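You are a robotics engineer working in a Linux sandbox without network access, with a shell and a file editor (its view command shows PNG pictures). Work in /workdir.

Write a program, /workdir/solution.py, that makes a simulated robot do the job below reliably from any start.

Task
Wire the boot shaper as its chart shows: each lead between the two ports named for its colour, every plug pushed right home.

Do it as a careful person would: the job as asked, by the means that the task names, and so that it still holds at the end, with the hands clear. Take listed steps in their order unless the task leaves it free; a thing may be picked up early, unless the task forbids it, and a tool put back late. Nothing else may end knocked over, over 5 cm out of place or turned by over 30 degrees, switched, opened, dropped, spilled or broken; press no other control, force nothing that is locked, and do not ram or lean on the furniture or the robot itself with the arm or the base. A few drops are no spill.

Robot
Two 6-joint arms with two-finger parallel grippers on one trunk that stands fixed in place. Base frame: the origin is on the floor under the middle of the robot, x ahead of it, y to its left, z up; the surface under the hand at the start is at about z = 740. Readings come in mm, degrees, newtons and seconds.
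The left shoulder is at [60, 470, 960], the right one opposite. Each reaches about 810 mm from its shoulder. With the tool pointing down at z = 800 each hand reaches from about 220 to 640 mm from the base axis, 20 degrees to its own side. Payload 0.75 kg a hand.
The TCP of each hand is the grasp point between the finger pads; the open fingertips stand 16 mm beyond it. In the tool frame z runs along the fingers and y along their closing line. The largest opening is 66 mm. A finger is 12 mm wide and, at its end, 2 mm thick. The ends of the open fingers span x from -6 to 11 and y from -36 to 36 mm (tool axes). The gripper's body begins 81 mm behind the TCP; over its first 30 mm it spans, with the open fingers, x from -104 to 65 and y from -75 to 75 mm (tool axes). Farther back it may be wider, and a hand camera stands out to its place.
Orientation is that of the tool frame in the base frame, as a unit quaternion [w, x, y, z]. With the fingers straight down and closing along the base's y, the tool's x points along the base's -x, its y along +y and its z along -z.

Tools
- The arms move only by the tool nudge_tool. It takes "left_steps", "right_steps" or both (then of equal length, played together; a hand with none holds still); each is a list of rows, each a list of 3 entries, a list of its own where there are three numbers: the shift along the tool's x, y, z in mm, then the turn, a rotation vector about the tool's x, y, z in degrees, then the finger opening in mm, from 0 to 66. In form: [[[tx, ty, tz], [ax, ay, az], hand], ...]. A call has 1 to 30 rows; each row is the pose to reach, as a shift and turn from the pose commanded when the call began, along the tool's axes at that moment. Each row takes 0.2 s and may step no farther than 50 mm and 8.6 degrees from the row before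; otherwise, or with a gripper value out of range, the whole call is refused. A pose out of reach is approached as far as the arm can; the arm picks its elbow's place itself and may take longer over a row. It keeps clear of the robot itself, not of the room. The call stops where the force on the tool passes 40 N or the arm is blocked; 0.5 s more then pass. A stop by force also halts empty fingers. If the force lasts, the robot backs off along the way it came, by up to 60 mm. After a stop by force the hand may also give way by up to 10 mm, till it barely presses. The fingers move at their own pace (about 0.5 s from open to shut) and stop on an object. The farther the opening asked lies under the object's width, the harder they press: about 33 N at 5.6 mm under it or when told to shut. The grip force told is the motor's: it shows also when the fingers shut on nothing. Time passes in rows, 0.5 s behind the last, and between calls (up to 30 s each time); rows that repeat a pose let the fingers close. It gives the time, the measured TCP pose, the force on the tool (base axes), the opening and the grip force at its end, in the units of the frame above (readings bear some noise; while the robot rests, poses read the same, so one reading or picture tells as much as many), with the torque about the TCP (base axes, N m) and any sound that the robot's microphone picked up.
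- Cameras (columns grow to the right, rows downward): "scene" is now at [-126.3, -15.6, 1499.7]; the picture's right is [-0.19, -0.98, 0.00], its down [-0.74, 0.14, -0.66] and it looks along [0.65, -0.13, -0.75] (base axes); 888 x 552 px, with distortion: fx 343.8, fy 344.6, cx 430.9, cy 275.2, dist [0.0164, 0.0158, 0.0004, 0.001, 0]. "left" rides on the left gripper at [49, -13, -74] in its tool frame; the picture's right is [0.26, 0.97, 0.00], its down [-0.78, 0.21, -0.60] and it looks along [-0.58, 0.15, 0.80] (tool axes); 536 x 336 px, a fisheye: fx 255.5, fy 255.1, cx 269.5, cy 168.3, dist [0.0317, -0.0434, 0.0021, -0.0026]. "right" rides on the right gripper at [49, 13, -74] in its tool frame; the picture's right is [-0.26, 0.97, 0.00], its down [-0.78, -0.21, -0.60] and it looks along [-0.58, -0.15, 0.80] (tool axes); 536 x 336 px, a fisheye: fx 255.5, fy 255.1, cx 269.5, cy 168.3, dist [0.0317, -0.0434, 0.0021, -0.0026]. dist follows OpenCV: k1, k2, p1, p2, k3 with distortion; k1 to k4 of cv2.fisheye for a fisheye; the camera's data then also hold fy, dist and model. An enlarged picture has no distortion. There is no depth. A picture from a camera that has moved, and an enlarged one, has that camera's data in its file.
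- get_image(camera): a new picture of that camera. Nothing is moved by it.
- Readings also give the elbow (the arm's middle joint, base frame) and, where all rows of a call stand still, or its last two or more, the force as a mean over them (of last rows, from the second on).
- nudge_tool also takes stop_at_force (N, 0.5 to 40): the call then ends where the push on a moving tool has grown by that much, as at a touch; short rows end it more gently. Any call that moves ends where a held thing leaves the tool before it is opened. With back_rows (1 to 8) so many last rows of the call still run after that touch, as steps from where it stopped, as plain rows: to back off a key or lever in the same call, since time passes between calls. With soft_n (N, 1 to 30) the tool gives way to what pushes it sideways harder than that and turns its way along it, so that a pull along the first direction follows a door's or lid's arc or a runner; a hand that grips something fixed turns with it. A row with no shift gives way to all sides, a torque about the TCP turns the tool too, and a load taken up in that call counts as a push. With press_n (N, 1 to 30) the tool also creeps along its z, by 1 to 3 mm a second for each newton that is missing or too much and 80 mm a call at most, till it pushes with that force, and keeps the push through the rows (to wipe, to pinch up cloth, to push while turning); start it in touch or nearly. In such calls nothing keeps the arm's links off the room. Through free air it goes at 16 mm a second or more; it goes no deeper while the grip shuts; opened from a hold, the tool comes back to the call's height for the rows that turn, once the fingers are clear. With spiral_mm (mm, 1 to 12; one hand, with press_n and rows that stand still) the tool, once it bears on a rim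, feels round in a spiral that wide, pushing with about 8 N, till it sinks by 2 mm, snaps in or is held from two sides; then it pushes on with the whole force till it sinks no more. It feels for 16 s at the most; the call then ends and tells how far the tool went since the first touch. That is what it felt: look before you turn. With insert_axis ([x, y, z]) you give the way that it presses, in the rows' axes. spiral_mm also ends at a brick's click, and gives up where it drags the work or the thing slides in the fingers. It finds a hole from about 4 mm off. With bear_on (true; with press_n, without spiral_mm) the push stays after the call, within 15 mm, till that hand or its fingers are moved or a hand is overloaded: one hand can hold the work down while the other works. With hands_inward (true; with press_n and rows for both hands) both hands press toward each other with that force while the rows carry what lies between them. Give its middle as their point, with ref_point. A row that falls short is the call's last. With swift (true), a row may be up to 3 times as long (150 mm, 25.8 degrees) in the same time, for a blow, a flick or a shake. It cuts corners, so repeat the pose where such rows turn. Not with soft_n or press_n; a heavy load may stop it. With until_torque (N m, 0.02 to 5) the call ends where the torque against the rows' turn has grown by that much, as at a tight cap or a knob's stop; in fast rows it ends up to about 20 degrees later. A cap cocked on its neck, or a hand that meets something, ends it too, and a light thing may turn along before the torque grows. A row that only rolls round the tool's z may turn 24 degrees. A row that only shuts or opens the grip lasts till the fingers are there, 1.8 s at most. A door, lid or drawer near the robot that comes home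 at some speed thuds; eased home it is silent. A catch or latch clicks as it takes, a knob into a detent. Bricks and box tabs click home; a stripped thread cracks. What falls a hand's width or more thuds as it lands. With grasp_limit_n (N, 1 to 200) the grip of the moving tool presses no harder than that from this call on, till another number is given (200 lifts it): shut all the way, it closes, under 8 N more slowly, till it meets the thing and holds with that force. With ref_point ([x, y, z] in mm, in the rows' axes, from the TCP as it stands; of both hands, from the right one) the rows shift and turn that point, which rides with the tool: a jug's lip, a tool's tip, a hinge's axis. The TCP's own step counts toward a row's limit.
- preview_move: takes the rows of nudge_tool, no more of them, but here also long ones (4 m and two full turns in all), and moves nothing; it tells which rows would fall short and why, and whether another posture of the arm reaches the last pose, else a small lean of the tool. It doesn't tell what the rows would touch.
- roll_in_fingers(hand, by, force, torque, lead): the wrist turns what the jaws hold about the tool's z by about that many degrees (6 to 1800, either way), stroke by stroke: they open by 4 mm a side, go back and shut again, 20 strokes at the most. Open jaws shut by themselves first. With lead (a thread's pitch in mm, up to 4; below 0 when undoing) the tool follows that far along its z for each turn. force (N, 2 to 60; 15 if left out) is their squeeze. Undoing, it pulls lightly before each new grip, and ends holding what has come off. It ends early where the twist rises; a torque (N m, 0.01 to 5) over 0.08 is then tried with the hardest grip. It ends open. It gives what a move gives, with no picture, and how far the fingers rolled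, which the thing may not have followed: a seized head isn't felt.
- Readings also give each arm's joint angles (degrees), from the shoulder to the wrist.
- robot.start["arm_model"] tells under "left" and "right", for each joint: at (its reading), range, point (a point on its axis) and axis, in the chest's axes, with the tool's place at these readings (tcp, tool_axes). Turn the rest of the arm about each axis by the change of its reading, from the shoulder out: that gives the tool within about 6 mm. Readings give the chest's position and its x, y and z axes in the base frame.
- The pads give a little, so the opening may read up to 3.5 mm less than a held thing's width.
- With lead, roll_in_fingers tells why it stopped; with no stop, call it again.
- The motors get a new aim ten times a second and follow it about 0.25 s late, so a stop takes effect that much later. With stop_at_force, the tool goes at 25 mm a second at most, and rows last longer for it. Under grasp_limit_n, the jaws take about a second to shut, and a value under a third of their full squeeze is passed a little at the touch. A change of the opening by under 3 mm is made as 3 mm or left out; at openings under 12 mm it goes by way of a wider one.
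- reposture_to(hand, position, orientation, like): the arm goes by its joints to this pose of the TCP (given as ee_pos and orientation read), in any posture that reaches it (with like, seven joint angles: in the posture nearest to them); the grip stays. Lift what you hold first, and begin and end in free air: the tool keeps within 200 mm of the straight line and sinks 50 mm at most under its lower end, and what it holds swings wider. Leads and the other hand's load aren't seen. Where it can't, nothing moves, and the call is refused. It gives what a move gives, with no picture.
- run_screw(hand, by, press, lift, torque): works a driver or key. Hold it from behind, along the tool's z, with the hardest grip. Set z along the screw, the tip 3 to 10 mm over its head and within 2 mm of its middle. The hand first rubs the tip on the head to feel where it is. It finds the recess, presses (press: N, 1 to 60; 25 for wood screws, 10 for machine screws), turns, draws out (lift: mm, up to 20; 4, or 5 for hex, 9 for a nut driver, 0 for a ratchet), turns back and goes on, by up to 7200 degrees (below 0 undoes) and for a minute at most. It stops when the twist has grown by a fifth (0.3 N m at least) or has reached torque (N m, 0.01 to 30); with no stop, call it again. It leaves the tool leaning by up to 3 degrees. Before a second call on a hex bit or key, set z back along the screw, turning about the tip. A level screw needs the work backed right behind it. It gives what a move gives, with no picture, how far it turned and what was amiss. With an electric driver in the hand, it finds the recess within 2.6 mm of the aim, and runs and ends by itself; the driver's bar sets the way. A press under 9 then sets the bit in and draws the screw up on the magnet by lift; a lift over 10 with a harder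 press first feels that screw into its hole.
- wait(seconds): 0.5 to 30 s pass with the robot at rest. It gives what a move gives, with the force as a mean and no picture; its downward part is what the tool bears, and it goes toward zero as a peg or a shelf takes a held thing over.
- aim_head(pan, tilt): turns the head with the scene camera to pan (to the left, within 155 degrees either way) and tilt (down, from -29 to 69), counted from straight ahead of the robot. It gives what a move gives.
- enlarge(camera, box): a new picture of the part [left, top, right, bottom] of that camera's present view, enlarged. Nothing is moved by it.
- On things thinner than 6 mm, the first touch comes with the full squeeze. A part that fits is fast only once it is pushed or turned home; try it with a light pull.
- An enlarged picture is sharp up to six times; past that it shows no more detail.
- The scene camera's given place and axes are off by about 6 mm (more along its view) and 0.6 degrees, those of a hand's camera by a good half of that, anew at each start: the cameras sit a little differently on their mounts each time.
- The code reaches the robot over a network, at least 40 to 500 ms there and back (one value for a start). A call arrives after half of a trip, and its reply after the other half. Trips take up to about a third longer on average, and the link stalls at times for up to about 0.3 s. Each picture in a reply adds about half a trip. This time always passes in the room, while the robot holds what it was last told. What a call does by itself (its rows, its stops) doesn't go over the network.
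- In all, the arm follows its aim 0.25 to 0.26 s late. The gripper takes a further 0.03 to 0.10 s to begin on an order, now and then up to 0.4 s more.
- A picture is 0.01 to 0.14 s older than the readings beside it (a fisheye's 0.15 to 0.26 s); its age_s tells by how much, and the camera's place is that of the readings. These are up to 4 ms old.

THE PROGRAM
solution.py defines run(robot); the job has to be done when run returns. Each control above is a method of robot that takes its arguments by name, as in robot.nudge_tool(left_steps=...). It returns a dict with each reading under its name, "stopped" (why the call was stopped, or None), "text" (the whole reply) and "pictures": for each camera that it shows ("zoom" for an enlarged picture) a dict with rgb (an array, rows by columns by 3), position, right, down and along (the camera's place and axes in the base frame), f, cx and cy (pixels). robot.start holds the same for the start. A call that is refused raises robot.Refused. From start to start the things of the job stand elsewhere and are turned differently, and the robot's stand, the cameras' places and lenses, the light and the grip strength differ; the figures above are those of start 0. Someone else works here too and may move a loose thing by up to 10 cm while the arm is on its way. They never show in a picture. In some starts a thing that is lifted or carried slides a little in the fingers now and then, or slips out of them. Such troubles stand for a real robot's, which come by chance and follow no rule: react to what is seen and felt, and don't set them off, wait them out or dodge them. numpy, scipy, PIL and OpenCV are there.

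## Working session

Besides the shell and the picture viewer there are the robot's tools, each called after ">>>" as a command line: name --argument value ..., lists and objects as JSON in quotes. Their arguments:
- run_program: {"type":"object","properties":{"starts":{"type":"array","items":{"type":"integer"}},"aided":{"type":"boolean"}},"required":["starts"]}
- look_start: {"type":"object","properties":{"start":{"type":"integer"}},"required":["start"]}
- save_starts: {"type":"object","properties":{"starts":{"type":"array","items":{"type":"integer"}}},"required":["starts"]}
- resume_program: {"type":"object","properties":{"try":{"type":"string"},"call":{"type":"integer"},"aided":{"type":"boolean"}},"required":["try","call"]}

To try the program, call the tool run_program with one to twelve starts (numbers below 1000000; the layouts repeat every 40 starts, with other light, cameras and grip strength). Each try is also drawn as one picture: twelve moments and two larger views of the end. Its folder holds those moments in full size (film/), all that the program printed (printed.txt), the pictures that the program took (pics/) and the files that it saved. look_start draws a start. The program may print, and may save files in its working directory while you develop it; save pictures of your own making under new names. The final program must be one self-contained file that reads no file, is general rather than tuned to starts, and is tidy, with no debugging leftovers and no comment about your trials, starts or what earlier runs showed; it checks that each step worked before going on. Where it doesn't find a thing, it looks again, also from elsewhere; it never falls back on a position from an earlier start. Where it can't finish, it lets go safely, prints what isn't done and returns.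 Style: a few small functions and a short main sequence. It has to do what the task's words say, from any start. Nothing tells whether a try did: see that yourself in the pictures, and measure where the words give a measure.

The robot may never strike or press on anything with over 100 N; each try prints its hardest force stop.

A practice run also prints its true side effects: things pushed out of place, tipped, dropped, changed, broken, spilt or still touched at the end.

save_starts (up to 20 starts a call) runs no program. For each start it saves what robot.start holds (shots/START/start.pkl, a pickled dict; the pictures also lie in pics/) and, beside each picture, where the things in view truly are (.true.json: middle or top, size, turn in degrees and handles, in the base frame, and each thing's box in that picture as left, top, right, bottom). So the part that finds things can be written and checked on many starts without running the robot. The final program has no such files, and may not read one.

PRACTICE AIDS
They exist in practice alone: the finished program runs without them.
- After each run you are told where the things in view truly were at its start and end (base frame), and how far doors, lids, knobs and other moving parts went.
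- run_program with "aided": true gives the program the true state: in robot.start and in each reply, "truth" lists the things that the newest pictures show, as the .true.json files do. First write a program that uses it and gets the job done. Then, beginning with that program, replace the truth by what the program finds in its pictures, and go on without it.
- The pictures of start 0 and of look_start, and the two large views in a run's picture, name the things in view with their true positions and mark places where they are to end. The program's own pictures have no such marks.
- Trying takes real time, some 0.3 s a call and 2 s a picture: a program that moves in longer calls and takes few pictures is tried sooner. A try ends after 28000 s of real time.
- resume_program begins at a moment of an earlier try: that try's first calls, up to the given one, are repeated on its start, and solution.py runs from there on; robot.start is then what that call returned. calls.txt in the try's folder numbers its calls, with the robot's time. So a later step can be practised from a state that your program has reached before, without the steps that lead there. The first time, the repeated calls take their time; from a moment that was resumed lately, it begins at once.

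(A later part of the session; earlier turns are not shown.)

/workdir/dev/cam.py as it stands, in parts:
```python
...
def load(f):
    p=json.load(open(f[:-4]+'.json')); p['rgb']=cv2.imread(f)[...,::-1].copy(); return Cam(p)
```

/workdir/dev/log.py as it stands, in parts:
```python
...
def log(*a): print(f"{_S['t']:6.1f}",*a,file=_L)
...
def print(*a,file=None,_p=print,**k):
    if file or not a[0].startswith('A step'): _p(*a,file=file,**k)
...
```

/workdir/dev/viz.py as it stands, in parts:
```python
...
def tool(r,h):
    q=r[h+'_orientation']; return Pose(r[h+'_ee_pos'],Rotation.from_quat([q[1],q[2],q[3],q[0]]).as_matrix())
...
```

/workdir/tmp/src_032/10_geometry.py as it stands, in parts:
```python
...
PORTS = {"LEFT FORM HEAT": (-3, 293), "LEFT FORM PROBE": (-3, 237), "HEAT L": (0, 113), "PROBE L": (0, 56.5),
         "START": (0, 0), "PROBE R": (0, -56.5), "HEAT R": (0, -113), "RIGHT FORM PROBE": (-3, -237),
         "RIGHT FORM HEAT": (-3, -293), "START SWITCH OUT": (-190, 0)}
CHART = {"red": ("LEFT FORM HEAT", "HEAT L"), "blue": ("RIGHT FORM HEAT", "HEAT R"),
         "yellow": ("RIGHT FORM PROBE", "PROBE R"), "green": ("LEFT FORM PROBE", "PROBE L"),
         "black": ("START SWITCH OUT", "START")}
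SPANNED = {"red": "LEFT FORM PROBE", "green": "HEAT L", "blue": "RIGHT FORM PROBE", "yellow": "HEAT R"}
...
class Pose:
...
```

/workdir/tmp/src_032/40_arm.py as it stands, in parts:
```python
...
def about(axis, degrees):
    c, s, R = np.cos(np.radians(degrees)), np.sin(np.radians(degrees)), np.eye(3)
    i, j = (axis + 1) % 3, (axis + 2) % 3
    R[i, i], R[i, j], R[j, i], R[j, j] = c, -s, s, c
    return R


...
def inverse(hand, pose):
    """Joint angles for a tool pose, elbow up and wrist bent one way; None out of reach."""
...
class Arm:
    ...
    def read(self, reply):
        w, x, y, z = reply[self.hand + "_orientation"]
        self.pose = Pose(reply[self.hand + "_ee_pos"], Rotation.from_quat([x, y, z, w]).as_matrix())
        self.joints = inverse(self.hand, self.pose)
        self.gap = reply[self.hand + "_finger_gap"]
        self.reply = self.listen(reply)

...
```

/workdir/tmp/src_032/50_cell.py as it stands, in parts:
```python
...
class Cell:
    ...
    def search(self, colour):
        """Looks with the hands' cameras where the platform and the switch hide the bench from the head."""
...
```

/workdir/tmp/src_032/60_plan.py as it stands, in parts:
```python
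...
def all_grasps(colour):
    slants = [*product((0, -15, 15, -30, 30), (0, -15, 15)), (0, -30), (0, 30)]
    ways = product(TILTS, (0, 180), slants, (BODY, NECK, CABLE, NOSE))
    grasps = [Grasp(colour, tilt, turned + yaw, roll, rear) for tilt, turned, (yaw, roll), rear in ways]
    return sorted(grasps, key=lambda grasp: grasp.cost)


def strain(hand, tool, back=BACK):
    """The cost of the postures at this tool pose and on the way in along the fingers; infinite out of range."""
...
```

```bash
cd /workdir && cat dev/log.py dev/ed.py dev/sum.py dev/seg.sh; ls runs | tail -30; df -h . | tail -1
```

```text
# ================= dev logging (monkeypatches; not part of the final program)
import pickle, time as _time, traceback
np.set_printoptions(precision=1,suppress=True,linewidth=250)
_L=open('log.txt','w',buffering=1); _S={'n':0,'t':0,'truth':None,'fits':[],'col':'red','real':_time.time()}
def log(*a): print(f"{_S['t']:6.1f}",*a,file=_L)
def _f(p):
    if p is None: return 'None'
    return f"({p.p[0]:.0f},{p.p[1]:.0f},{p.p[2]:.0f} y{np.degrees(np.arctan2(p.R[1,0],p.R[0,0])):.0f} p{np.degrees(np.arcsin(p.R[2,0])):.0f})"
def _tr(col):
    return ' '.join(f"{np.array(x['centre']).astype(int).tolist()}t{x.get('tilt')}" for x in (_S['truth'] or []) if x['name']==col+' plug')
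class _Spy:
    def __init__(s,r): s._r=r
    def __getattr__(s,k):
        v=getattr(s._r,k)
        if k in('start','Refused') or not callable(v): return v
        def call(**kw):
            r=v(**kw); _S['t']=r.get('t',_S['t'])
            if r.get('pictures') and 'truth' in r: _S['truth']=r['truth']
            ex=[l for l in r['text'].split('\n') if not l.startswith(('t:','left_','right_','chest','head','left joints','right joints','stops so far'))]
            if ex and (k not in('enlarge','get_image') or 'heard' in r['text']): log('     !',' | '.join(ex).replace('; the commanded pose now lies on the row\'s line, as far along as the tool got','').replace('the force on the tool','F').replace('; the commanded pose is now the measured one','').replace('(the readings are from after the stop)','').replace('F changed by as much as was asked','touch')[:260])
            return r
        return call
def _save(view,tag,items,marks=()):
    _S['n']+=1; name=f"v{_S['n']:03d}_{_S['col']}_{tag}"
    im=(255*(view.rgb[...,::-1].clip(0,255)/255)**.7).astype(np.uint8).copy()
    for shape,pose,hid,col in items:
        for q in view.project(pose(outline(view,shape,pose,hid)[0]))[::2]: cv2.circle(im,(int(q[0]*16),int(q[1]*16)),14,col,-1,cv2.LINE_AA,4)
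    for p,col in marks:
        q=view.project(p)
        if np.abs(q).max()<5000: cv2.drawMarker(im,(int(q[0]),int(q[1])),col,cv2.MARKER_CROSS,7)
    cv2.imwrite(name+'.jpg',im)
    d=dict(view.__dict__); d['pose']=(view.pose.p,view.pose.R); d['rgb']=cv2.imencode('.png',view.rgb.clip(0,255).astype(np.uint8))[1]
    pickle.dump((d,[(g.p,g.R,sp,h,r.p,r.R,sh) for _,g,sp,h,r,sh in _S['fits']],_S.pop('extra',None)),open(name+'.vw','wb'))
    _S['fits'].clear()
    return name[:4]
_fit=fit
def fit(view,shape,guess,spread,hiding=(),**k):
    r=_fit(view,shape,guess,spread,hiding,**k); _S['view']=view; _S['fits'].append((shape,guess,spread,hiding,r[0],r[1])); return r
def _wrap(owner,name,after=None,before=None,always=False):
    f=owner[name] if isinstance(owner,dict) else getattr(owner,name)
    def g(*a,**k):
        if before: before(*a,**k)
        try: r=f(*a,**k)
        except Exception:
            if always: after(None,*a,**k)
            raise
        if after: after(r,*a,**k)
        return r
    if isinstance(owner,dict): owner[name]=g
    else: setattr(owner,name,g)
_G=globals(); _clear=lambda *a,**k:_S['fits'].clear()
_wrap(Arm,'look',lambda r,*a,**k:_S.__setitem__('view',r))
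def _a_sight(r,view,colour,guesses,hiding=(),spread=None):
    p,s=r; _S['rating']=s
    if spread:
        guess=guesses[10] if len(guesses)>20 else guesses[7]; _S['extra']=(guess.p,guess.R,hiding)
        _S['vn']=_save(view,'sight' if len(guesses)>20 else 'held',[(plug_shape(colour),p,hiding,(255,255,0) if s@WEIGHTS>2.2 else (0,0,255))])
        if len(guesses)>20: log('   sight',_S['vn'],_f(p),'d',p.p-guess.p,np.round(s*100).astype(int))
    else: _S.setdefault('conf',[]).append(f"{_f(p)}{s@WEIGHTS:.1f}/{s[0]:.2f}")
_wrap(_G,'sight',_a_sight,_clear)
def _a_cable(r,cell,arm,colour,guess):
    _S['extra']=(guess.p,guess.R,arm.fingers())
    log('   cable',_save(_S['view'],'cable',[],[(guess.p,(0,0,255))]+([(r((x,0,0)),(255,255,0)) for x in (-8,0,8)] if r else [])),_f(r),'guess',_f(guess))
_wrap(_G,'find_cable',_a_cable)
def _heldtxt(I,sh):
    d=Grasp(I.colour).tool@I.held; return f"pad {I.held.inv(PAD)} tilt {angle(I.held.R[:,0],UP):.0f} rot {turn_vector(d.R).round().astype(int)} {np.round(sh*100).astype(int)}"
_wrap(Insertion,'see_hold',lambda r,I:log('   held',_S['vn'],r,_heldtxt(I,_S['rating']),'gap',I.arm.gap))
def _a_look(r,I,*a,**k):
    D=[f for f in _S['fits'] if f[0] is DISC]; H=[f for f in _S['fits'] if f[0] is not DISC]
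    if not H: return
    sh,g,sp,h,p,s=next(f for f in D if f[4] is I.disc); g=D[0][1]; P=I.arm.pose@I.held; hf=max(H,key=lambda f:f[5]@WEIGHTS)
    if len(D)>1: log('   SEEK',[int(f[5][0]*100) for f in D])
    log('   look',_save(_S['view'],'disc',[(sh,p,h,(0,0,255)),(hf[0],hf[4],hf[3],(255,255,0))]),_heldtxt(I,hf[5]),'disc d',p.p-g.p,int(s[0]*100),'tip',I.offset(14+I.pin)[:2],'gap %.1f'%I.gap(),'lean',(-(p.inv@P).R[:2,0]*57.3).round().astype(int),'tz',[(int(x['centre'][2]),x.get('tilt')) for x in (_S['truth'] or []) if x['name']==I.colour+' plug' and np.hypot(*(np.array(x['centre'])-p.p)[:2])<60])
_wrap(Insertion,'look',_a_look,_clear,True)
_wrap(Arm,'push',lambda r,arm,pose,force,**k:log('    push',np.round(force).astype(int),'err',arm.pose.p-pose.p,'F',arm.reply[arm.hand+'_contact_force'],'g',arm.gap))
_wrap(Insertion,'enter',lambda r,I:log('  ENTERED',r,'az',I.azimuth,'q',I.arm.joints.astype(int)))
_wrap(Insertion,'run',lambda r,I:log('INSERTED',I.port,I.done,'true',_tr(I.colour)))
_mr=match_rig
def match_rig(*a,**k):
    r=_mr(*a,**k); _S.setdefault('rigs',[]).append(r); return r
def _a_port(r,cell,view,port):
    ms=[(rig((*PORTS[port],DECK))-cell.port(port).p,np.tanh(2*c).sum()) for rig,c in _S['rigs'][-5:]]
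    if r is None: log('   DOUBT'); r=cell.port(port)
    _S['extra']=(cell.rig.p,cell.rig.R,port,set(cell.home))
    log('   port',_save(view,'port',[],[(r((*(np.array(PORTS[n])-PORTS[port]),0)),(0,0,255) if n==port else (255,255,0)) for n in PORTS]),port,'off',r.p-cell.port(port).p,' '.join(f"{o[1]:.0f}:{s:.2f}" for o,s in ms))
_wrap(_G,'find_port',_a_port)
_wrap(Arm,'calibrate',lambda r,a:log('calib',a.hand,a.camera_error,np.round(max(f[5].sum() for f in _S['fits']),2),_save(_S['view'],'cal',[(finger_shape(a.gap),a.pose@Pose(a.camera_error),(),(255,255,0))])),_clear)
def _a_follow(r,a,route,*x,**k):
    g=forward(a.hand,route[-1]); e=a.pose.p-g.p
    if np.linalg.norm(e)>(6 if len(route)<8 else 14) and 'stop_at_force' not in k: log('     move',len(route),a.pose.p,'err',e,'rot',turn_vector(a.pose.R@g.R.T),'sag',a.sag,'' if k.get('free',True) else 'touch')
_wrap(Arm,'follow',_a_follow)
_wrap(Arm,'touch_down',lambda r,a,p,*x:log('    down',a.pose.p,'err',a.pose.p-p.p,'F',a.reply[a.hand+'_contact_force'],'dt %.1f'%(_S['t']-_S['t0']),'g',a.gap),lambda *a:_S.__setitem__('t0',_S['t']))
_wrap(Arm,'grip',lambda r,a,o,sq=200:log('     grip',round(o),sq,'->',a.gap,a.reply[a.hand+'_finger_force'],a.pose.p))
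def _a_lead(r,c): _S['col']=r
_wrap(_G,'next_lead',_a_lead)
def _a_confirm(r,c,colour,view=None):
    n=_save(view or c.view,'scene',[(plug_shape(k),p,(),(255,0,255) if k!=colour else (255,255,0)) for k in c.loose for p in c.loose[k]])
    log('SURVEY' if view is None else 'SEARCH',n,colour,' '.join(_f(p) for p in c.loose[colour]),'| true',_tr(colour))
    log('   conf',' '.join(_S.pop('conf',[])))
_wrap(Cell,'confirm',_a_confirm)
def _a_best(r,c,colour):
    if r: log('PLAN',r.hand,'CABLE'*r.by_cable,_f(r.target),f"t{r.grasp.tilt}/{r.grasp.turned}{'' if r.grasp.rear==BODY else 'r%d'%r.grasp.rear} c{r.grasp.cost:.0f} ->",_f(r.spot@(Grasp(colour) if r.port else r.grasp.squared).tool.inv) if r.spot else '',r.port or '')
_wrap(_G,'choose_move',_a_best)
_wrap(_G,'adjusted',lambda r,c,h,t,g,s:r is g or log('   adjusted c%.0f'%r.cost))
_wrap(Insertion,'draw_out',lambda r,I:log('  DRAWN',r))
_wrap(Insertion,'wound',lambda r,I,v:r and log('  WOUND'))
_wrap(Insertion,'sweep',None,lambda *a:log('  SWEEP'))
_wrap(Insertion,'take_neck',None,lambda *a:log('  NECK'))
_wrap(_G,'recover',None,lambda *a:log('  RECOVER',repr(__import__('sys').exc_info()[1])[:150]))
_adv=advance
def advance(cell):
    try:
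        cell.clear()
        pickle.dump((set(cell.home),cell.tries,cell.shift,cell.shifts,(cell.rig.p,cell.rig.R),{h:(a.sag,a.camera_error,a.opening) for h,a in cell.arms.items()}),open(f"state_{_S['t']:.1f}.pkl",'wb'))
        _adv(cell)
    except Exception as e:
        log('TROUBLE',repr(e)[:200])
        if not isinstance(e,Trouble):
            log(traceback.format_exc())
            if not isinstance(e,cell.robot.Refused): raise
        _S['bad']=_S.get('bad',0)+(.3 if 'no way' in repr(e) else 1)
        if _S['bad']>=_S.get('cap',8): raise _Enough()
        raise Trouble('')
    if sum(cell.tries.values())>=28 and len(cell.home)<10: raise _Enough()
class _Enough(Exception): pass
def print(*a,file=None,_p=print,**k):
    if file or not a[0].startswith('A step'): _p(*a,file=file,**k)
_run=run
_wrap(Cell,'prepare',lambda r,c:_S.__setitem__('cell',c))
def _zooms():
    c=_S['cell']; c.clear()
    for port,I in c.home.items():
        m=c.wide.project(c.port(port)((0,0,15))); v=c.enlarge(m-(74,46),m+(74,46)); _S['col']=I.colour
        _S['extra']=(port,c.port(port).p,c.port(port).R,I.disc.p,I.disc.R,I.standing.p,I.standing.R,I.azimuth,[x for x in (_S['truth'] or []) if x['name']==I.colour+' plug'])
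        _save(v,'final',[])
def run(robot):
    try: _run(_Spy(robot)); _zooms()
    except _Enough: log('CAPPED')
    except Exception: log('CRASH',traceback.format_exc()); print('CRASH',traceback.format_exc()[-600:])
    log('END real',int(_time.time()-_S['real']))
def sub(f,a,b,n=1):
    import glob
    f=glob.glob('/workdir/src/'+f+'*')[0] if not '/' in f else '/workdir/'+f
    s=open(f).read(); assert s.count(a)==n,(f,a,s.count(a)); open(f,'w').write(s.replace(a,b))
import sys,re
V='-v' in sys.argv
for d in [a for a in sys.argv[1:] if a!='-v']:
    rows=[]; cur=None; end=''
    for l in open(d+'/log.txt'):
        l=l.strip(); m=re.match(r'([\d.]+)\s+(\S+) ?(.*)',l)
        if not m: continue
        t,k,r=m.groups()
        if k=='SURVEY':
            p=r.split(); cur=dict(s=f"{float(t):.0f} {p[0]} {p[1][:3]}",bad=False,push=0,enter=0,kind='?',ent=False); rows.append(cur)
        elif cur is None: continue
        elif k=='SEARCH': cur['s']+=' search'; cur['bad']=True
        elif k=='PLAN':
            cur['s']+=' '+re.sub(r',7[4-9]\d | p-?0',lambda m:' ' if m.group(0)[0]==',' else '',re.sub(' +',' ',r)).replace('left','L').replace('right','R').replace(' FORM','F')
            goal=r.split('->')[1]; cur['kind']='T' if 'CABLE' in r else 'P' if '(' in goal and re.search('[A-Z]{4}',goal) else 'R' if '(' in goal else 'D'
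        elif k=='push': cur['push' if cur['ent'] else 'enter']+=1
        elif k=='NECK': cur['s']+=' NECK'; cur['neck']=cur.get('neck','')+'n'
        elif k=='DRAWN': cur['s']+=' DRAWN '+r; cur['neck']=cur.get('neck','')+'d'; cur['bad']=True
        elif k=='SWEEP': cur['s']+=' SWEEP'; cur['neck']=cur.get('neck','')+'s'; cur['bad']=True
        elif k=='held' and 'False' in r: cur['s']+=' askew'; cur['neck']=cur.get('neck','')+'a'
        elif k=='ENTERED': cur['ent']=True
        elif k=='INSERTED': cur['s']+=f" OK e{cur['enter']} p{cur['push']}"
        elif k=='TROUBLE': cur['s']+=f" e{cur['enter']} p{cur['push']}"*(cur['enter']>0)+' !! '+r[9:-2][:60]; cur['bad']=True
        elif k=='!' and 'passed its limit' in r: cur['s']+=' [40N]'
        elif k=='!' and 'thud' in r: cur['s']+=' [thud]'; cur['bad']=True
        elif k in('END','CRASH','CAPPED'): end+=l
    ok=sum(' OK' in r['s'] for r in rows)
    print('==',d,f'{ok}/10',' '.join(r['kind']+(f"{r['enter']}{r['push']}" if r['enter'] else '')+r.get('neck','')+'!'*r['bad']+'*'*('[40N]' in r['s']) for r in rows),'|',end)
    for r in rows:
        if V or r['bad']: print('  ',r['s'])
#!/bin/bash
# seg.sh run t0 t1 [grep]
awk -v a=$2 -v b=$3 '$1>=a && $1<=b' runs/$1/log.txt | sed 's/  */ /g; s/\[ /[/g; s/ \]/]/g; s/\. / /g; s/\.\]/]/g' | grep -E "${4:-.}" | cut -c1-190
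030_start11
030_start13
030_start14
030_start15
030_start16
030_start17
030_start19
030_start20
030_start21
030_start23
030_start24
030_start25
031_start0
031_start1
031_start2
031_start3
031_start5
031_start7
032_start26
032_start27
032_start28
032_start29
032_start30
032_start32
032_start33
032_start34
032_start35
032_start37
032_start38
032_start39
/dev/vda        252G   12G   70G  14% /
```

```bash
cd /workdir && cat dev/t48.py dev/t49.py dev/viz.py; python dev/sum.py runs/032* | cut -c1-220
```

```text
exec(open('/workdir/dev/viz.py').read())
import re,sys,collections
res=[]
for d in sorted(glob.glob('runs/03[0-9]_*')):
    L=open(d+'/log.txt').read().split('\n'); snapped=False
    for i,l in enumerate(L):
        p=l.split()
        if len(p)<3: continue
        if p[1]=='port': snapped=False
        if 'snap' in l: snapped=True
        if 'pop' in l: snapped=False
        if p[1]=='look':
            tz=re.search(r'tz \[\((\d+), (\d+)',l); g=float(re.search(r' gap (\S+)',l).group(1))
            if not tz: continue
            f=glob.glob(f'{d}/{p[2]}*.vw')[0]; col=f.split('_')[-2]; true=int(tz.group(1))-(789 if PIN[col]>20 else 797)
            if not -1<=true<7 or int(tz.group(2))>10: continue
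            dd,fits,*_=pickle.load(open(f,'rb')); cam=dd['pose'][0]
            D=[x for x in fits if len(x[6])==1]; H=max([x for x in fits if len(x[6])==3],key=lambda x:x[6]@WEIGHTS)
            disc=Pose(D[0][4],D[0][5]); plug=Pose(H[4],H[5])
            t=np.linalg.lstsq(np.column_stack([plug.R[:,0],cam-disc.p]),cam-plug.p,rcond=None)[0]
            res.append((d[5:],p[2],col,snapped,true,g,t[0]-14,np.degrees(np.arcsin(unit(cam-disc.p)@disc.R[:,2]))))
a=np.array([r[4:] for r in res]); print(len(a))
for k,n in((1,'old'),(2,'new')):
    for c in CHART:
        m=np.array([r[2]==c for r in res]); e=a[m,k]-a[m,0]; print(n,c,m.sum(),'mean %.2f sd %.2f'%(e.mean(),e.std()),np.percentile(e,[0,2,98,100]))
for r in res:
    if r[3] and r[0][:3]!='030' and (r[4]>=2 and min(r[5:7])<1.8 or r[4]<=0 and max(r[5:7])>1.2): print(*r[:5],np.round(r[5:],1))
exec(open('/workdir/dev/viz.py').read())
import re,sys,collections
from multiprocessing import Pool
def job(d):
    out=[]; L=open(d+'/log.txt').read().split('\n'); home=set(); rig=None
    for i,l in enumerate(L):
        p=l.split()
        if len(p)<3: continue
        if p[1]=='INSERTED': home.add(l.split('INSERTED ')[1].split(' True')[0].split(' False')[0])
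        if p[1]=='SURVEY':
            v,_=loadr(f'{d}/{p[2]}')
            if rig is None:
                st=pickle.load(open(sorted(glob.glob(d+'/state_*'),key=lambda f:float(f.split('_')[-1][:-4]))[0],'rb')); rig=match_rig(v,Pose(*st[4]),(4,4,0,0,0,1),list(PORTS))[0]; cam=v.pose.p
            R=rig.shifted(v.pose.p-cam)
            plan=next((x for x in L[i:i+14] if 'PLAN' in x),''); goal=next((n for n in PORTS if plan.strip().endswith(' '+n) and not (n=='START' and 0)),None)
            for c in SPANNED:
                n=[q for q in CHART[c] if q in home]
                for port in PORTS:
                    if port in home or port in CHART[c] or not n: continue
                    g=plane((-40,-40),(41,41),DECK+2)+(*PORTS[port],0); s=strength(ndimage.gaussian_filter(v.sample(v.project(R(g))),(1,1,0)),c)>.15
                    if s.sum()>15:
                        r=np.hypot(*(np.argwhere(s)-40).T); k=np.argsort(r)[5]
                        out.append((d[5:],p[2],c,len(n),n[0],port,port==goal,round(r[k]),tuple((np.argwhere(s)[k]-40).tolist())))
    return out
if __name__=='__main__':
    res=sum(Pool(8).map(job,sorted(glob.glob('runs/03[02]_*'))),[]); pickle.dump(res,open('tmp/t49.pkl','wb'))
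    for r in res:
        if r[6] and r[7]<26: print(*r)
import glob,pickle,json
for _f in sorted(glob.glob('/workdir/src/[1-8]*.py')): exec(compile(open(_f).read(),_f,'exec'))
np.set_printoptions(precision=2,suppress=True,linewidth=170)
def loadv(f):
    if f.endswith('.pkl'): return View(list(pickle.load(open(f,'rb'))['pictures'].values())[0])
    p=json.load(open(f[:-4]+'.json')); p['rgb']=cv2.imread(f)[...,::-1]; return View(p)
def draw(v,items,scale=2,gamma=.6,im=None):
    if im is None: im=cv2.resize((255*(v.rgb[...,::-1]/255)**gamma).astype(np.uint8),None,fx=scale,fy=scale,interpolation=cv2.INTER_CUBIC)
    for shape,pose,hid,col in items:
        P,n,k=outline(v,shape,pose,hid)
        for q in (v.project(pose(P))+.5)*scale-.5: cv2.circle(im,(int(q[0]*16),int(q[1]*16)),16,col,-1,cv2.LINE_AA,4)
    return im
def grid(ims,n,out,H=None):
    if H: ims=[cv2.resize(i,(int(i.shape[1]*H/i.shape[0]),H),interpolation=cv2.INTER_AREA) for i in ims]
    h=max(i.shape[0] for i in ims); ims=[np.pad(i,((0,h-i.shape[0]),(0,0),(0,0))) for i in ims]
    rows=[np.hstack(ims[i:i+n]) for i in range(0,len(ims),n)]; W=max(r.shape[1] for r in rows)
    cv2.imwrite(out,np.vstack([np.pad(r,((0,0),(0,W-r.shape[1]),(0,0))) for r in rows]))
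def tool(r,h):
    q=r[h+'_orientation']; return Pose(r[h+'_ee_pos'],Rotation.from_quat([q[1],q[2],q[3],q[0]]).as_matrix())
def loadw(f):
    v=View.__new__(View); v.__dict__=pickle.load(open(f,'rb')); v.pose=Pose(*v.pose); return v
def loadr(f):
    d,fits,*_=pickle.load(open(glob.glob(f+'*.vw')[0],'rb')); v=View.__new__(View); v.__dict__=d; v.pose=Pose(*v.pose); v.rgb=cv2.imdecode(v.rgb,1).astype(np.float32); v.rgb=v.rgb/np.median((v.rgb+1)/(v.rgb+1).mean(2,keepdims=True),(0,1))
    return v,[(Pose(a,b),sp,h,Pose(c,e),sh) for a,b,sp,h,c,e,sh in fits]
== runs/032_start26 10/10 D13 R P11 R!* P14 D13 D110dsn! D21 D11 P13 P11a P11 | 1159.2 END real 2361
   268 v028 gre R (463,-89 y-144) t55/180 c26 -> (497,23 y-108) !! the fingers closed to 0.0 mm [40N] !! the right arm was held up: stopped in row 5 (right hand): th
   515 v056 blu R (485,-412 y-78) t55/0 c0 -> HEAT R DRAWN True SWEEP NECK OK e1 p10
== runs/032_start27 10/10 D12 D21 P11 P11 D12 P11 R P11 P12 D11 P11 | 831.3 END real 1708
== runs/032_start28 10/10 D12 R P11 P11s! D12 D11 D21 P13 D11 D11 D11 | 805.4 END real 1615
   227 v027 gre L (444,-76 y-156) t90/0 c45 -> (477,203 y38 p10) LEFTF PROBE SWEEP OK e1 p1
== runs/032_start29 10/10 D11 D21 D12* P12 P12 T D11 R D14 D12 D21 Paa! D11 | 908.2 END real 1752
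   763 v116 bla L (327,136 y132) t90/0 c0 -> (336,221 y102 p10) START SWITCH OUT askew askew !! the plug lies askew in the fingers
== runs/032_start30 10/10 D12 P22 Daa! P14* P11 P12 D11 P11 P11 P11 P11 | 872.4 END real 1841
   173 v027 gre L (383,-20 y-132) t55/0 c22 -> LEFTF PROBE askew askew !! the plug lies askew in the fingers
== runs/032_start32 10/10 D12 D11 R Paa! D14 D14 D11 T D11 D11 P11* D29!* D111ds!* P11 | 1324.9 END real 2453
   245 v029 gre L (381,36 y180) t90/0 c0 -> (314,218 y117 p10) LEFTF PROBE askew askew !! the plug lies askew in the fingers
   898 v105 bla L (303,549 y84) t55/0 c0 -> START [40N] [40N] [40N] e2 p9 !! the plug or the port is not to be seen
   1060 v126 bla L (309,552 y60) t55/0 c22 -> START [40N] [40N] [40N] DRAWN True SWEEP OK e1 p11
== runs/032_start33 10/10 D12 R D11 P80sn! D11s! D11 R T R D! D221ds! D11 P13 P210n* T T D12 D11a | 1542.9 END real 3486
   216 v030 gre L (501,-25 y-126) t72/0 c64 -> (438,196 y-103 p10) LEFTF PROBE SWEEP NECK e8 p0 !! the plug or the port is not to be seen
   394 v070 gre L (458,277 y66) t55/0 c0 -> LEFTF PROBE SWEEP OK e1 p1
   714 v105 blu R (484,39 y24) t55/0 c0 -> HEAT R !! the fingers closed to 0.0 mm
   757 v108 blu R (510,56 y30) t55/0 c22 -> HEAT R DRAWN True SWEEP OK e2 p21
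== runs/032_start34 10/10 D12 D11 P14 P11 P16 D11 R D11 Paa! D! Paa! D! Paa! D114n* D11 P11 | 1319.9 END real 2815
   623 v088 red L (422,159 y-156) t90/0 c13 -> (405,244 y82 p10) LEFTF HEAT askew askew !! the plug lies askew in the fingers
   711 v093 red L (425,255 y96) t55/0 c0 -> LEFTF HEAT !! the plug or the port is not to be seen
   793 v102 red L (438,266 y138) t90/0 c0 -> (404,212 y72 p10) LEFTF HEAT askew askew !! the plug lies askew in the fingers
   877 v107 red L (419,232 y126) t55/0 c26 -> LEFTF HEAT !! the plug or the port is not to be seen
   948 v114 red L (429,250 y144) t90/0 c0 -> (403,206 y72 p10) LEFTF HEAT askew askew !! the plug lies askew in the fingers
== runs/032_start35 10/10 D14 P11 D11 P12 P14* T D21 P11 P11 D11a D11 | 750.4 END real 1619
== runs/032_start37 10/10 D11 P11 P! Da! P11 P13 P13 T D11 P11 D11 P! D11a* D11 | 1027.4 END real 2108
   154 v024 gre L (403,-4 y-126) t90/0 c22 -> (314,249 y109 p10) LEFTF PROBE !! LEFT FORM PROBE cannot be told from its neighbours
   244 v031 gre L (317,240 y144) t55/0 c26 -> LEFTF PROBE askew !! LEFT FORM PROBE cannot be told from its neighbours
   819 v114 bla L (231,483 y84) t90/0 c45 -> (336,520 y72 p10) START !! the plug slipped out of the fingers
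== runs/032_start38 10/10 P12 D21 P11 D!* P! P! D! P11 D14 D11 P11 D13 D24 P11 | 1007.5 END real 2057
   260 v036 blu R (467,-25 y90) t55/0 c26 -> RIGHTF HEAT !! the fingers closed to 0.0 mm [40N] !! the right arm was held up: stopped in row 3 (right hand): th
   302 v039 blu R (485,-13 y84) t72/0 c0 -> (313,16 y124 p10) RIGHTF HEAT !! the right arm was held up: None
   328 v040 blu R (485,-13 y84) t72/0 c43 -> (335,-44 y126 p10) RIGHTF HEAT !! the right arm was held up: None
   353 v041 blu R (485,-13 y84) t55/0 c64 -> RIGHTF HEAT !! the cable has wound round the pin
== runs/032_start39 10/10 D11 D11 P11 P12 P12 R P11 P11 R! R! D12 D714n* R P11a | 1064.8 END real 2290
   590 v079 red search search L (516,196 y-24) t90/180r23 c56 -> (337,191 y172) !! it is not where it was seen
   625 v083 red search search L (517,197 y-18) t72/0r45 c63 -> (403,281 y113)
```

```bash
cd /workdir && cat > dev/t50.py <<'E'
import pickle,collections,glob,re
exec(open('/workdir/dev/viz.py').read())
res=pickle.load(open('tmp/t49.pkl','rb'))
# occasions: (run, half-done lead, anchor, other open port), counted once
occ=collections.Counter(); cov=collections.defaultdict(set)
for d in sorted(glob.glob('runs/03[02]_*')):
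    home=set(); seen=set()
    for l in open(d+'/log.txt'):
        p=l.split()
        if len(p)<3: continue
        if p[1]=='INSERTED': home.add(l.split('INSERTED ')[1].split(' True')[0].split(' False')[0])
        if p[1]=='SURVEY':
            for c in SPANNED:
                n=[q for q in CHART[c] if q in home]
                if len(n)==1:
                    for port in PORTS:
                        if port not in home and port not in CHART[c]: seen.add((c,n[0],port))
    occ.update(seen)
for r in res:
    if r[3]==1 and r[7]<18: cov[(r[2],r[4],r[5])].add(r[0])
for k in sorted(occ):
    if cov[k]: print(k,len(cov[k]),'/',occ[k])
print(collections.Counter((r[2],r[5]) for r in res if r[3]==2 and r[7]<18))
print({k:v for k,v in occ.items() if k[2]==SPANNED[k[0]]})
E
python dev/t50.py; for d in runs/032*; do grep INSERTED $d/log.txt | awk '{s=""; for(i=3;i<=NF&&$i!="True"&&$i!="False";i++) s=s substr($i,1,1); printf "%s ", s} END{print ""}'; done
```

```text
('blue', 'HEAT R', 'PROBE R') 4 / 23
('blue', 'HEAT R', 'RIGHT FORM PROBE') 3 / 23
('blue', 'HEAT R', 'START') 2 / 23
('green', 'PROBE L', 'PROBE R') 11 / 17
('green', 'PROBE L', 'START') 4 / 22
('red', 'HEAT L', 'LEFT FORM PROBE') 9 / 24
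('red', 'HEAT L', 'PROBE L') 3 / 24
('red', 'HEAT L', 'START') 1 / 24
('yellow', 'RIGHT FORM PROBE', 'RIGHT FORM HEAT') 1 / 23
Counter()
{('red', 'HEAT L', 'LEFT FORM PROBE'): 24, ('blue', 'HEAT R', 'RIGHT FORM PROBE'): 23, ('yellow', 'RIGHT FORM PROBE', 'HEAT R'): 1}
HL PL LFP LFH HR RFP PR RFH S SSO 
HR RFP RFH PR HL PL LFP LFH S SSO 
HL PL LFP LFH HR RFP RFH PR S SSO 
HL PL LFP LFH HR RFP RFH PR S SSO 
HL PL LFP LFH HR RFP RFH PR S SSO 
HL PL LFP LFH RFP RFH HR PR S SSO 
HL PL LFP LFH HR RFP RFH PR S SSO 
HR RFP RFH PR HL PL LFP LFH S SSO 
HL PL LFP LFH HR RFP RFH PR S SSO 
HL PL LFP LFH HR RFP RFH PR S SSO 
HR RFP PR RFH HL PL LFP LFH S SSO 
HR RFP PR RFH HL LFP PL LFH S SSO 
```

```bash
cd /workdir && dev/seg.sh 032_start38 245 400 | grep -v conf | cut -c1-230 | head -70
```

```text
 245.3 look v035 pad [-3 0.1 -3] tilt 64 rot [4 -9 0] [100 0 100] disc d [0 0.4 -0] 100 tip [1.1 0.3] gap -0.1 lean [-1 0] tz [(797, 0)]
 248.6 grip 25 200 -> 25.5 0.1 [520 82.4 805.5]
 250.9 INSERTED PROBE R True true [532, 94, 797]t0 [529, -84, 797]t0
 260.2 SURVEY v036 blue (467,-25,748 y90 p0) | true [466, -13, 749]t79 [532, 38, 789]t0
 260.2 PLAN right (467,-25,748 y90 p0) t55/0 c26 -> RIGHT FORM HEAT
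 272.6 sight v037 (461,-25,751 y81 p-23) d [-6.1 -0 3.9] [99 99 97]
 272.6 adjusted c64
 274.9 ! right hand out of reach, approached as far as the arm can: row 3 (row 3: joint 6 at its end (1 is at the shoulder); short by 13.0 mm and 5.0 degrees)
 274.9 move 4 [439.3 -62.3 810] err [-1.5 -21.4 17.3] rot [3.7 6.6 4.8] sag [2.5 2.1 -2.5 -2.5 2.5 -2.5] 
 274.9 sight v038 (464,-26,748 y80 p-16) d [3.1 -0.6 -3.6] [100 80 97]
 278.0 ! right hand out of reach, approached as far as the arm can: row 7 (row 7: joint 6 at its end (1 is at the shoulder); short by 5.0 mm and 1.0 degrees)
 278.0 move 6 [432.8 -44.3 766.2] err [-24.1 -10.6 -3.1] rot [-0.7 6 10.5] sag [2.5 2.1 -2.5 -2.5 2.5 -2.5] touch
 280.5 move 6 [431.8 -43.2 758.1] err [-25.1 -9.5 -2.2] rot [-0.5 5.8 10.9] sag [2.5 2.1 -2.5 -2.5 2.5 -2.5] touch
 283.1 down [432.2 -41.8 756.8] err [-24.7 -8.1 -2.5] F [-6.5, -8.9, 2.8] dt 5.1 g 38.2
 284.6 grip 0 200 -> 0.0 18.3 [432.3 -42.6 756.4]
 284.6 RECOVER Trouble('the fingers closed to 0.0 mm')
 287.0 grip 28 200 -> 28.0 0.0 [432.5 -42.4 756.6]
 288.1 ! right hand out of reach, approached as far as the arm can: row 2 (row 2: joint 6 at its end (1 is at the shoulder); short by 3.0 mm and 8.0 degrees)
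 289.2 ! right hand out of reach, approached as far as the arm can: row 2 (row 2: joint 6 at its end (1 is at the shoulder); short by 2.0 mm and 8.0 degrees)
 289.2 move 5 [432.9 -42.6 756.3] err [21.5 20.8 -46.5] rot [7 7.8 -11.4] sag [2.5 2.1 -2.5 -2.5 2.5 -2.5] touch
 289.2 TROUBLE Trouble('the fingers closed to 0.0 mm')
 290.9 ! stopped in row 3 (right hand): F passed its limit at 40 N 
 290.9 TROUBLE Trouble('the right arm was held up: stopped in row 3 (right hand): the force on the tool passed its limit at 40 N (the readings are from after the stop); the commanded pose is
 301.2 move 40 [273.2 -455.8 1038.2] err [-26.8 -15.8 -1.8] rot [1.6 2.5 -1.6] sag [2.5 2.5 -2.5 -2.5 0.5 -0.1] 
 302.2 SURVEY v039 blue (485,-13,748 y84 p0) | true [484, -2, 751]t76 [532, 38, 789]t0
 302.2 PLAN right (485,-13,748 y84 p0) t72/0 c0 -> (313,16,748 y124 p10) RIGHT FORM HEAT
 314.3 RECOVER Trouble('the right arm was held up: None')
 316.3 grip 32 200 -> 32.0 0.1 [461.3 -41 815]
 318.4 move 5 [444 -46.6 838.2] err [-17.6 7.5 -30.2] rot [-4.9 1 5.7] sag [2.5 2.1 -2.5 -2.5 2.5 -2.5] touch
 318.4 TROUBLE Trouble('the right arm was held up: None')
 327.8 SURVEY v040 blue (485,-13,748 y84 p0) | true [484, -2, 751]t76 [532, 38, 789]t0
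 327.8 PLAN right (485,-13,748 y84 p0) t72/0 c43 -> (335,-44,748 y126 p10) RIGHT FORM HEAT
 339.8 RECOVER Trouble('the right arm was held up: None')
 342.4 grip 36 200 -> 36.0 0.1 [446.8 -43.2 814.9]
 344.5 move 5 [422.1 -48 841.1] err [-16.6 10.9 -25.9] rot [-4.4 0.8 5.6] sag [2.5 2.1 -2.5 -2.5 2.5 -2.5] touch
 344.5 TROUBLE Trouble('the right arm was held up: None')
 353.4 SURVEY v041 blue (485,-13,748 y84 p0) | true [484, -2, 751]t76 [532, 38, 789]t0
 353.4 PLAN right (485,-13,748 y84 p0) t55/0 c64 -> RIGHT FORM HEAT
 368.3 move 36 [419.5 -41.1 806.7] err [-13.3 11 -23.5] rot [-5.7 -1.2 5.1] sag [2.5 -0.3 -1.1 -2.5 2.5 -2.5] 
 368.3 sight v042 (484,-15,748 y73 p-8) d [-0.5 -2.2 0.7] [100 77 87]
 371.3 move 4 [447.2 -19.3 781.7] err [-15.4 9.1 -7.8] rot [-5.1 -1.8 4.6] sag [0.7 -1.1 -0.6 -0.8 0.6 -0.7] 
 371.3 sight v043 (486,-14,746 y75 p-1) d [1.4 1.4 -2.5] [99 86 83]
 374.2 move 4 [473 -18.5 764.6] err [-5.2 2.7 -2.6] rot [-1.6 -0.5 1.4] sag [0.7 -1.1 -0.6 -0.8 0.6 -0.7] touch
 378.3 down [474.7 -16.6 759.3] err [-3.5 4.6 2.1] F [-8.8, -11.2, 9.6] dt 4.1 g 38.5
 379.8 grip 0 200 -> 14.8 25.5 [466.4 -9.5 757.4]
 381.5 held v044 True pad [2.1 -1.4 3.8] tilt 46 rot [-2 9 3] [99 100 97] gap 14.0
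 394.1 move 45 [428.9 -167.5 880.6] err [-3.8 14.4 7.8] rot [1.4 -0.7 2.2] sag [-0.6 -1.1 0.1 -0.2 0.6 -0] 
 394.1 port v045 RIGHT FORM HEAT off [5.5 1.2 0.8] -56:3.70 -1:4.54 1:4.54 3:4.53 58:2.65
 394.1 look v046 pad [1.6 -4.3 3.9] tilt 47 rot [-2 8 0] [75 74 78] disc d [0.2 0.6 -0.5] 100 tip [-102.3 -25.8] gap 74.9 lean [2 -3] tz []
 394.1 WOUND
```

```bash
cd /workdir && cat > tmp/q.py <<'E'
exec(open('/workdir/dev/viz.py').read())
s=pickle.load(open('shots/38/start.pkl','rb'))
print([(j['at'],j['range']) for j in s['arm_model']['right']['joints']] if 'joints' in s['arm_model']['right'] else s['arm_model']['right'].keys())
for y,p in ((90,(467,-25,747.5)),(81,(461,-25,751))):
  T=Pose(p,about(2,y))
  for g in all_grasps('blue'):
    if g.kind==(55,0,True,True) and round(g.cost) in ((26,) if y==90 else (64,)):
        print(y,round(g.cost),[np.round(inverse('right',T@g.tool@Pose((0,0,-d))),0) for d in (0,25,90)],strain('right',T@g.tool))
E
python tmp/q.py; grep -n "" runs/032_start38/calls.txt | awk '$0 ~ /t *[=:]? *2(6[0-9]|7[0-9])\./' | cut -c1-200 | head; head -c 600 runs/032_start38/calls.txt
```

```text
dict_keys(['at', 'range', 'point', 'axis', 'slides', 'tcp', 'tool_axes'])
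90 26 [array([ 44.,  47.,  85.,  33.,  17., 135.]), array([ 44.,  42.,  90.,  34.,  17., 134.]), array([ 42.,  31., 100.,  33.,  19., 134.])] 22.992740802267235
90 26 [array([36., 65., 46., 38., 69., 82.]), array([34., 63., 48., 37., 71., 81.]), array([31., 57., 48., 36., 77., 82.])] inf
81 64 [array([  52.,   46.,   88.,  -51.,   17., -138.]), array([  53.,   41.,   93.,  -52.,   17., -137.]), array([  55.,   29.,  102.,  -49.,   19., -138.])] 22.42641459946492
81 64 [array([ 42.,  46.,  86.,  54.,  22., 129.]), array([ 41.,  42.,  91.,  54.,  23., 128.]), array([ 38.,  31., 100.,  51.,  25., 129.])] 11.99330232683814
81 64 [array([38., 51., 76., 50., 40., 66.]), array([36., 47., 80., 50., 41., 65.]), array([32., 38., 86., 48., 45., 65.])] 0
81 64 [array([ 35.,  72.,  32.,  38.,  82., 102.]), array([ 34.,  71.,  31.,  37.,  85., 102.]), array([ 30.,  71.,  21.,  37.,  95., 105.])] inf
1 3.0 s nudge_tool
2 3.9 s reposture_to
3 9.1 s nudge_tool
4 10.0 s reposture_to
5 10.2 s enlarge
6 10.9 s enlarge
7 12.6 s aim_head
8 12.8 s get_image
9 13.8 s enlarge
10 17.7 s enlarge
11 18.6 s enlarge
12 25.7 s nudge_tool
13 25.9 s enlarge
14 28.5 s nudge_tool
15 28.7 s enlarge
16 31.3 s nudge_tool
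17 32.8 s nudge_tool
18 34.1 s nudge_tool
19 35.5 s nudge_tool
20 37.0 s nudge_tool
21 38.7 s nudge_tool
22 43.0 s nudge_tool
23 44.5 s nudge_tool
24 45.9 s nudge_tool
25 48.0 s nudge_tool
26 49.3 s nudge_tool
27 50.6 s nudge_tool
28 51.9 s nudge_tool
29 53.7 s nudge_tool
30 53.9 s enlarge
31 60
```

```bash
cd /workdir && cat > dev/t51.py <<'E'
import re,glob,numpy as np,collections
np.set_printoptions(precision=0,suppress=True,linewidth=200)
E0=[];E1=[];E2=[]
for d in sorted(glob.glob('runs/03[02]_*')):
    rows=collections.defaultdict(list); hand=None; doubt=False; pend=None
    for l in open(d+'/log.txt'):
        p=l.split()
        if len(p)<2: continue
        if p[1]=='PLAN': hand=p[2]
        if p[1]=='DOUBT': doubt=True; rows[hand].append(('?',None))
        if p[1]=='port':
            if doubt: doubt=False; continue
            m=re.search(r'v\d+ (.*) off \[(.*?)\]',l); pend=(''.join(w[0] for w in m.group(1).split()),np.array(m.group(2).split(),float))
        if p[1]=='INSERTED': rows[hand].append(pend)
    for h,r in rows.items():
        o=[x[1] for x in r if x[1] is not None]
        for i in range(1,len(o)): E0.append(o[i]); E1.append(o[i]-np.mean(o[:i],0)); E2.append(o[i]-o[i-1])
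        if np.abs(o).max()>17 or len(o)<len(r): print(d[5:],h[0],' '.join(n+('' if x is None else '(%d,%d,%d)'%tuple(x)) for n,x in r))
for E in(E0,E1,E2): print(np.sqrt(np.mean(np.square(E),0)).round(1).tolist(),np.abs(E).max(0))
E
python dev/t51.py
```

```text
030_start11 l HL(7,20,-2) LFP(1,14,1) PL(9,14,-4)
030_start13 l HL(0,-18,2) PL(1,-17,2)
030_start15 r HR(-2,-27,-6) RFP(3,-12,-3) PR(12,-8,-4) RFH(7,-13,-5)
030_start16 l HL(5,21,-5) PL(4,16,-7) LFP(2,13,-5) LFH(5,9,20) S(5,20,-7) SSO(14,-3,12)
030_start19 l HL(-3,-16,4) LFP(-3,-23,2) LFH(-14,-21,11) S(-5,-17,8) SSO(-10,0,-15)
030_start20 l HL(2,-16,4) LFP(-4,-18,4) LFH(-2,-21,3) S(-4,-17,0) SSO(-4,-3,-11)
030_start21 l HL(18,15,1) PL(2,3,1) LFP(-2,2,4) LFH(4,-10,14) S(13,13,0) SSO(3,-11,10)
032_start27 l HL(-17,-25,5) LFP(-7,-25,6) LFH(-10,-24,3) S(-20,-17,1) ? SSO(-30,-11,-19)
032_start30 l HL(15,0,7) PL(5,3,5) LFP(6,5,6) LFH(-9,-24,0) S(8,4,6) SSO(-13,-18,-2)
032_start34 l HL(-23,0,-16) LFP(-21,2,-16) ? ? LFH(-25,12,-14) S(-5,7,5)
032_start37 l ? HL(2,-38,5) PL(2,-33,5) ? ? ? ? ? ? ? LFP(4,-30,6) ? LFH(3,-28,2) S(-12,-29,7) SSO(-16,11,-12)
[7.1, 10.2, 5.4] [30. 34. 20.]
[6.1, 7.7, 5.2] [24. 44. 26.]
[6.7, 8.7, 6.1] [23. 41. 28.]
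```

```bash
cd /workdir && cat >> dev/t48.py <<'E'
pickle.dump(res,open('tmp/t48.pkl','wb'))
E
python dev/t48.py | cut -c1-150
```

```text
622
old red 139 mean -0.28 sd 0.55 [-1.7  -1.52  0.5   0.5 ]
old blue 98 mean 0.07 sd 0.31 [-0.8  -0.61  0.61  0.9 ]
old yellow 110 mean -0.13 sd 0.44 [-2.4  -1.46  0.48  0.6 ]
old green 154 mean 0.02 sd 0.63 [-3.8  -2.41  0.99  1.3 ]
old black 121 mean 0.27 sd 0.73 [-1.   -0.66  2.18  2.3 ]
new red 139 mean 0.18 sd 0.41 [-0.77 -0.69  0.9   1.11]
new blue 98 mean 0.35 sd 0.33 [-0.36 -0.34  1.25  1.36]
new yellow 110 mean 0.07 sd 0.35 [-1.17 -0.85  0.74  0.82]
new green 154 mean 0.18 sd 0.63 [-2.57 -1.2   1.36  1.84]
new black 121 mean 0.40 sd 0.62 [-1.02 -0.63  1.96  2.19]
031_start3 v018 blue True 2 [1.6 2.  9.2]
031_start7 v049 green True 3 [ 2.5  0.4 21.6]
032_start26 v043 green True 3 [-0.8  1.8 11.3]
032_start30 v112 black True 0 [ 1.5  1.4 15.5]
032_start32 v117 black True 0 [ 2.3  2.2 15.4]
032_start32 v118 black True 0 [ 2.3  2.1 15.3]
032_start32 v119 black True 0 [ 2.   1.8 15. ]
032_start32 v120 black True 0 [ 1.7  1.4 14.7]
032_start32 v121 black True 0 [ 1.9  1.6 14.7]
032_start32 v122 black True 0 [ 1.8  1.5 14.6]
032_start32 v136 black True 0 [ 2.3  1.9 14.6]
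032_start32 v137 black True 0 [ 2.   1.6 14.1]
032_start32 v138 black True 0 [ 1.9  1.5 14.1]
032_start32 v139 black True 0 [ 1.8  1.5 13.8]
032_start32 v140 black True 0 [ 1.7  1.3 13.8]
032_start32 v141 black True 0 [ 1.6  1.2 13.7]
032_start38 v113 black True 0 [ 2.   2.  15.9]
032_start38 v114 black True 0 [ 1.7  1.4 15.5]
032_start38 v115 black True 0 [ 1.6  1.2 15.3]
```

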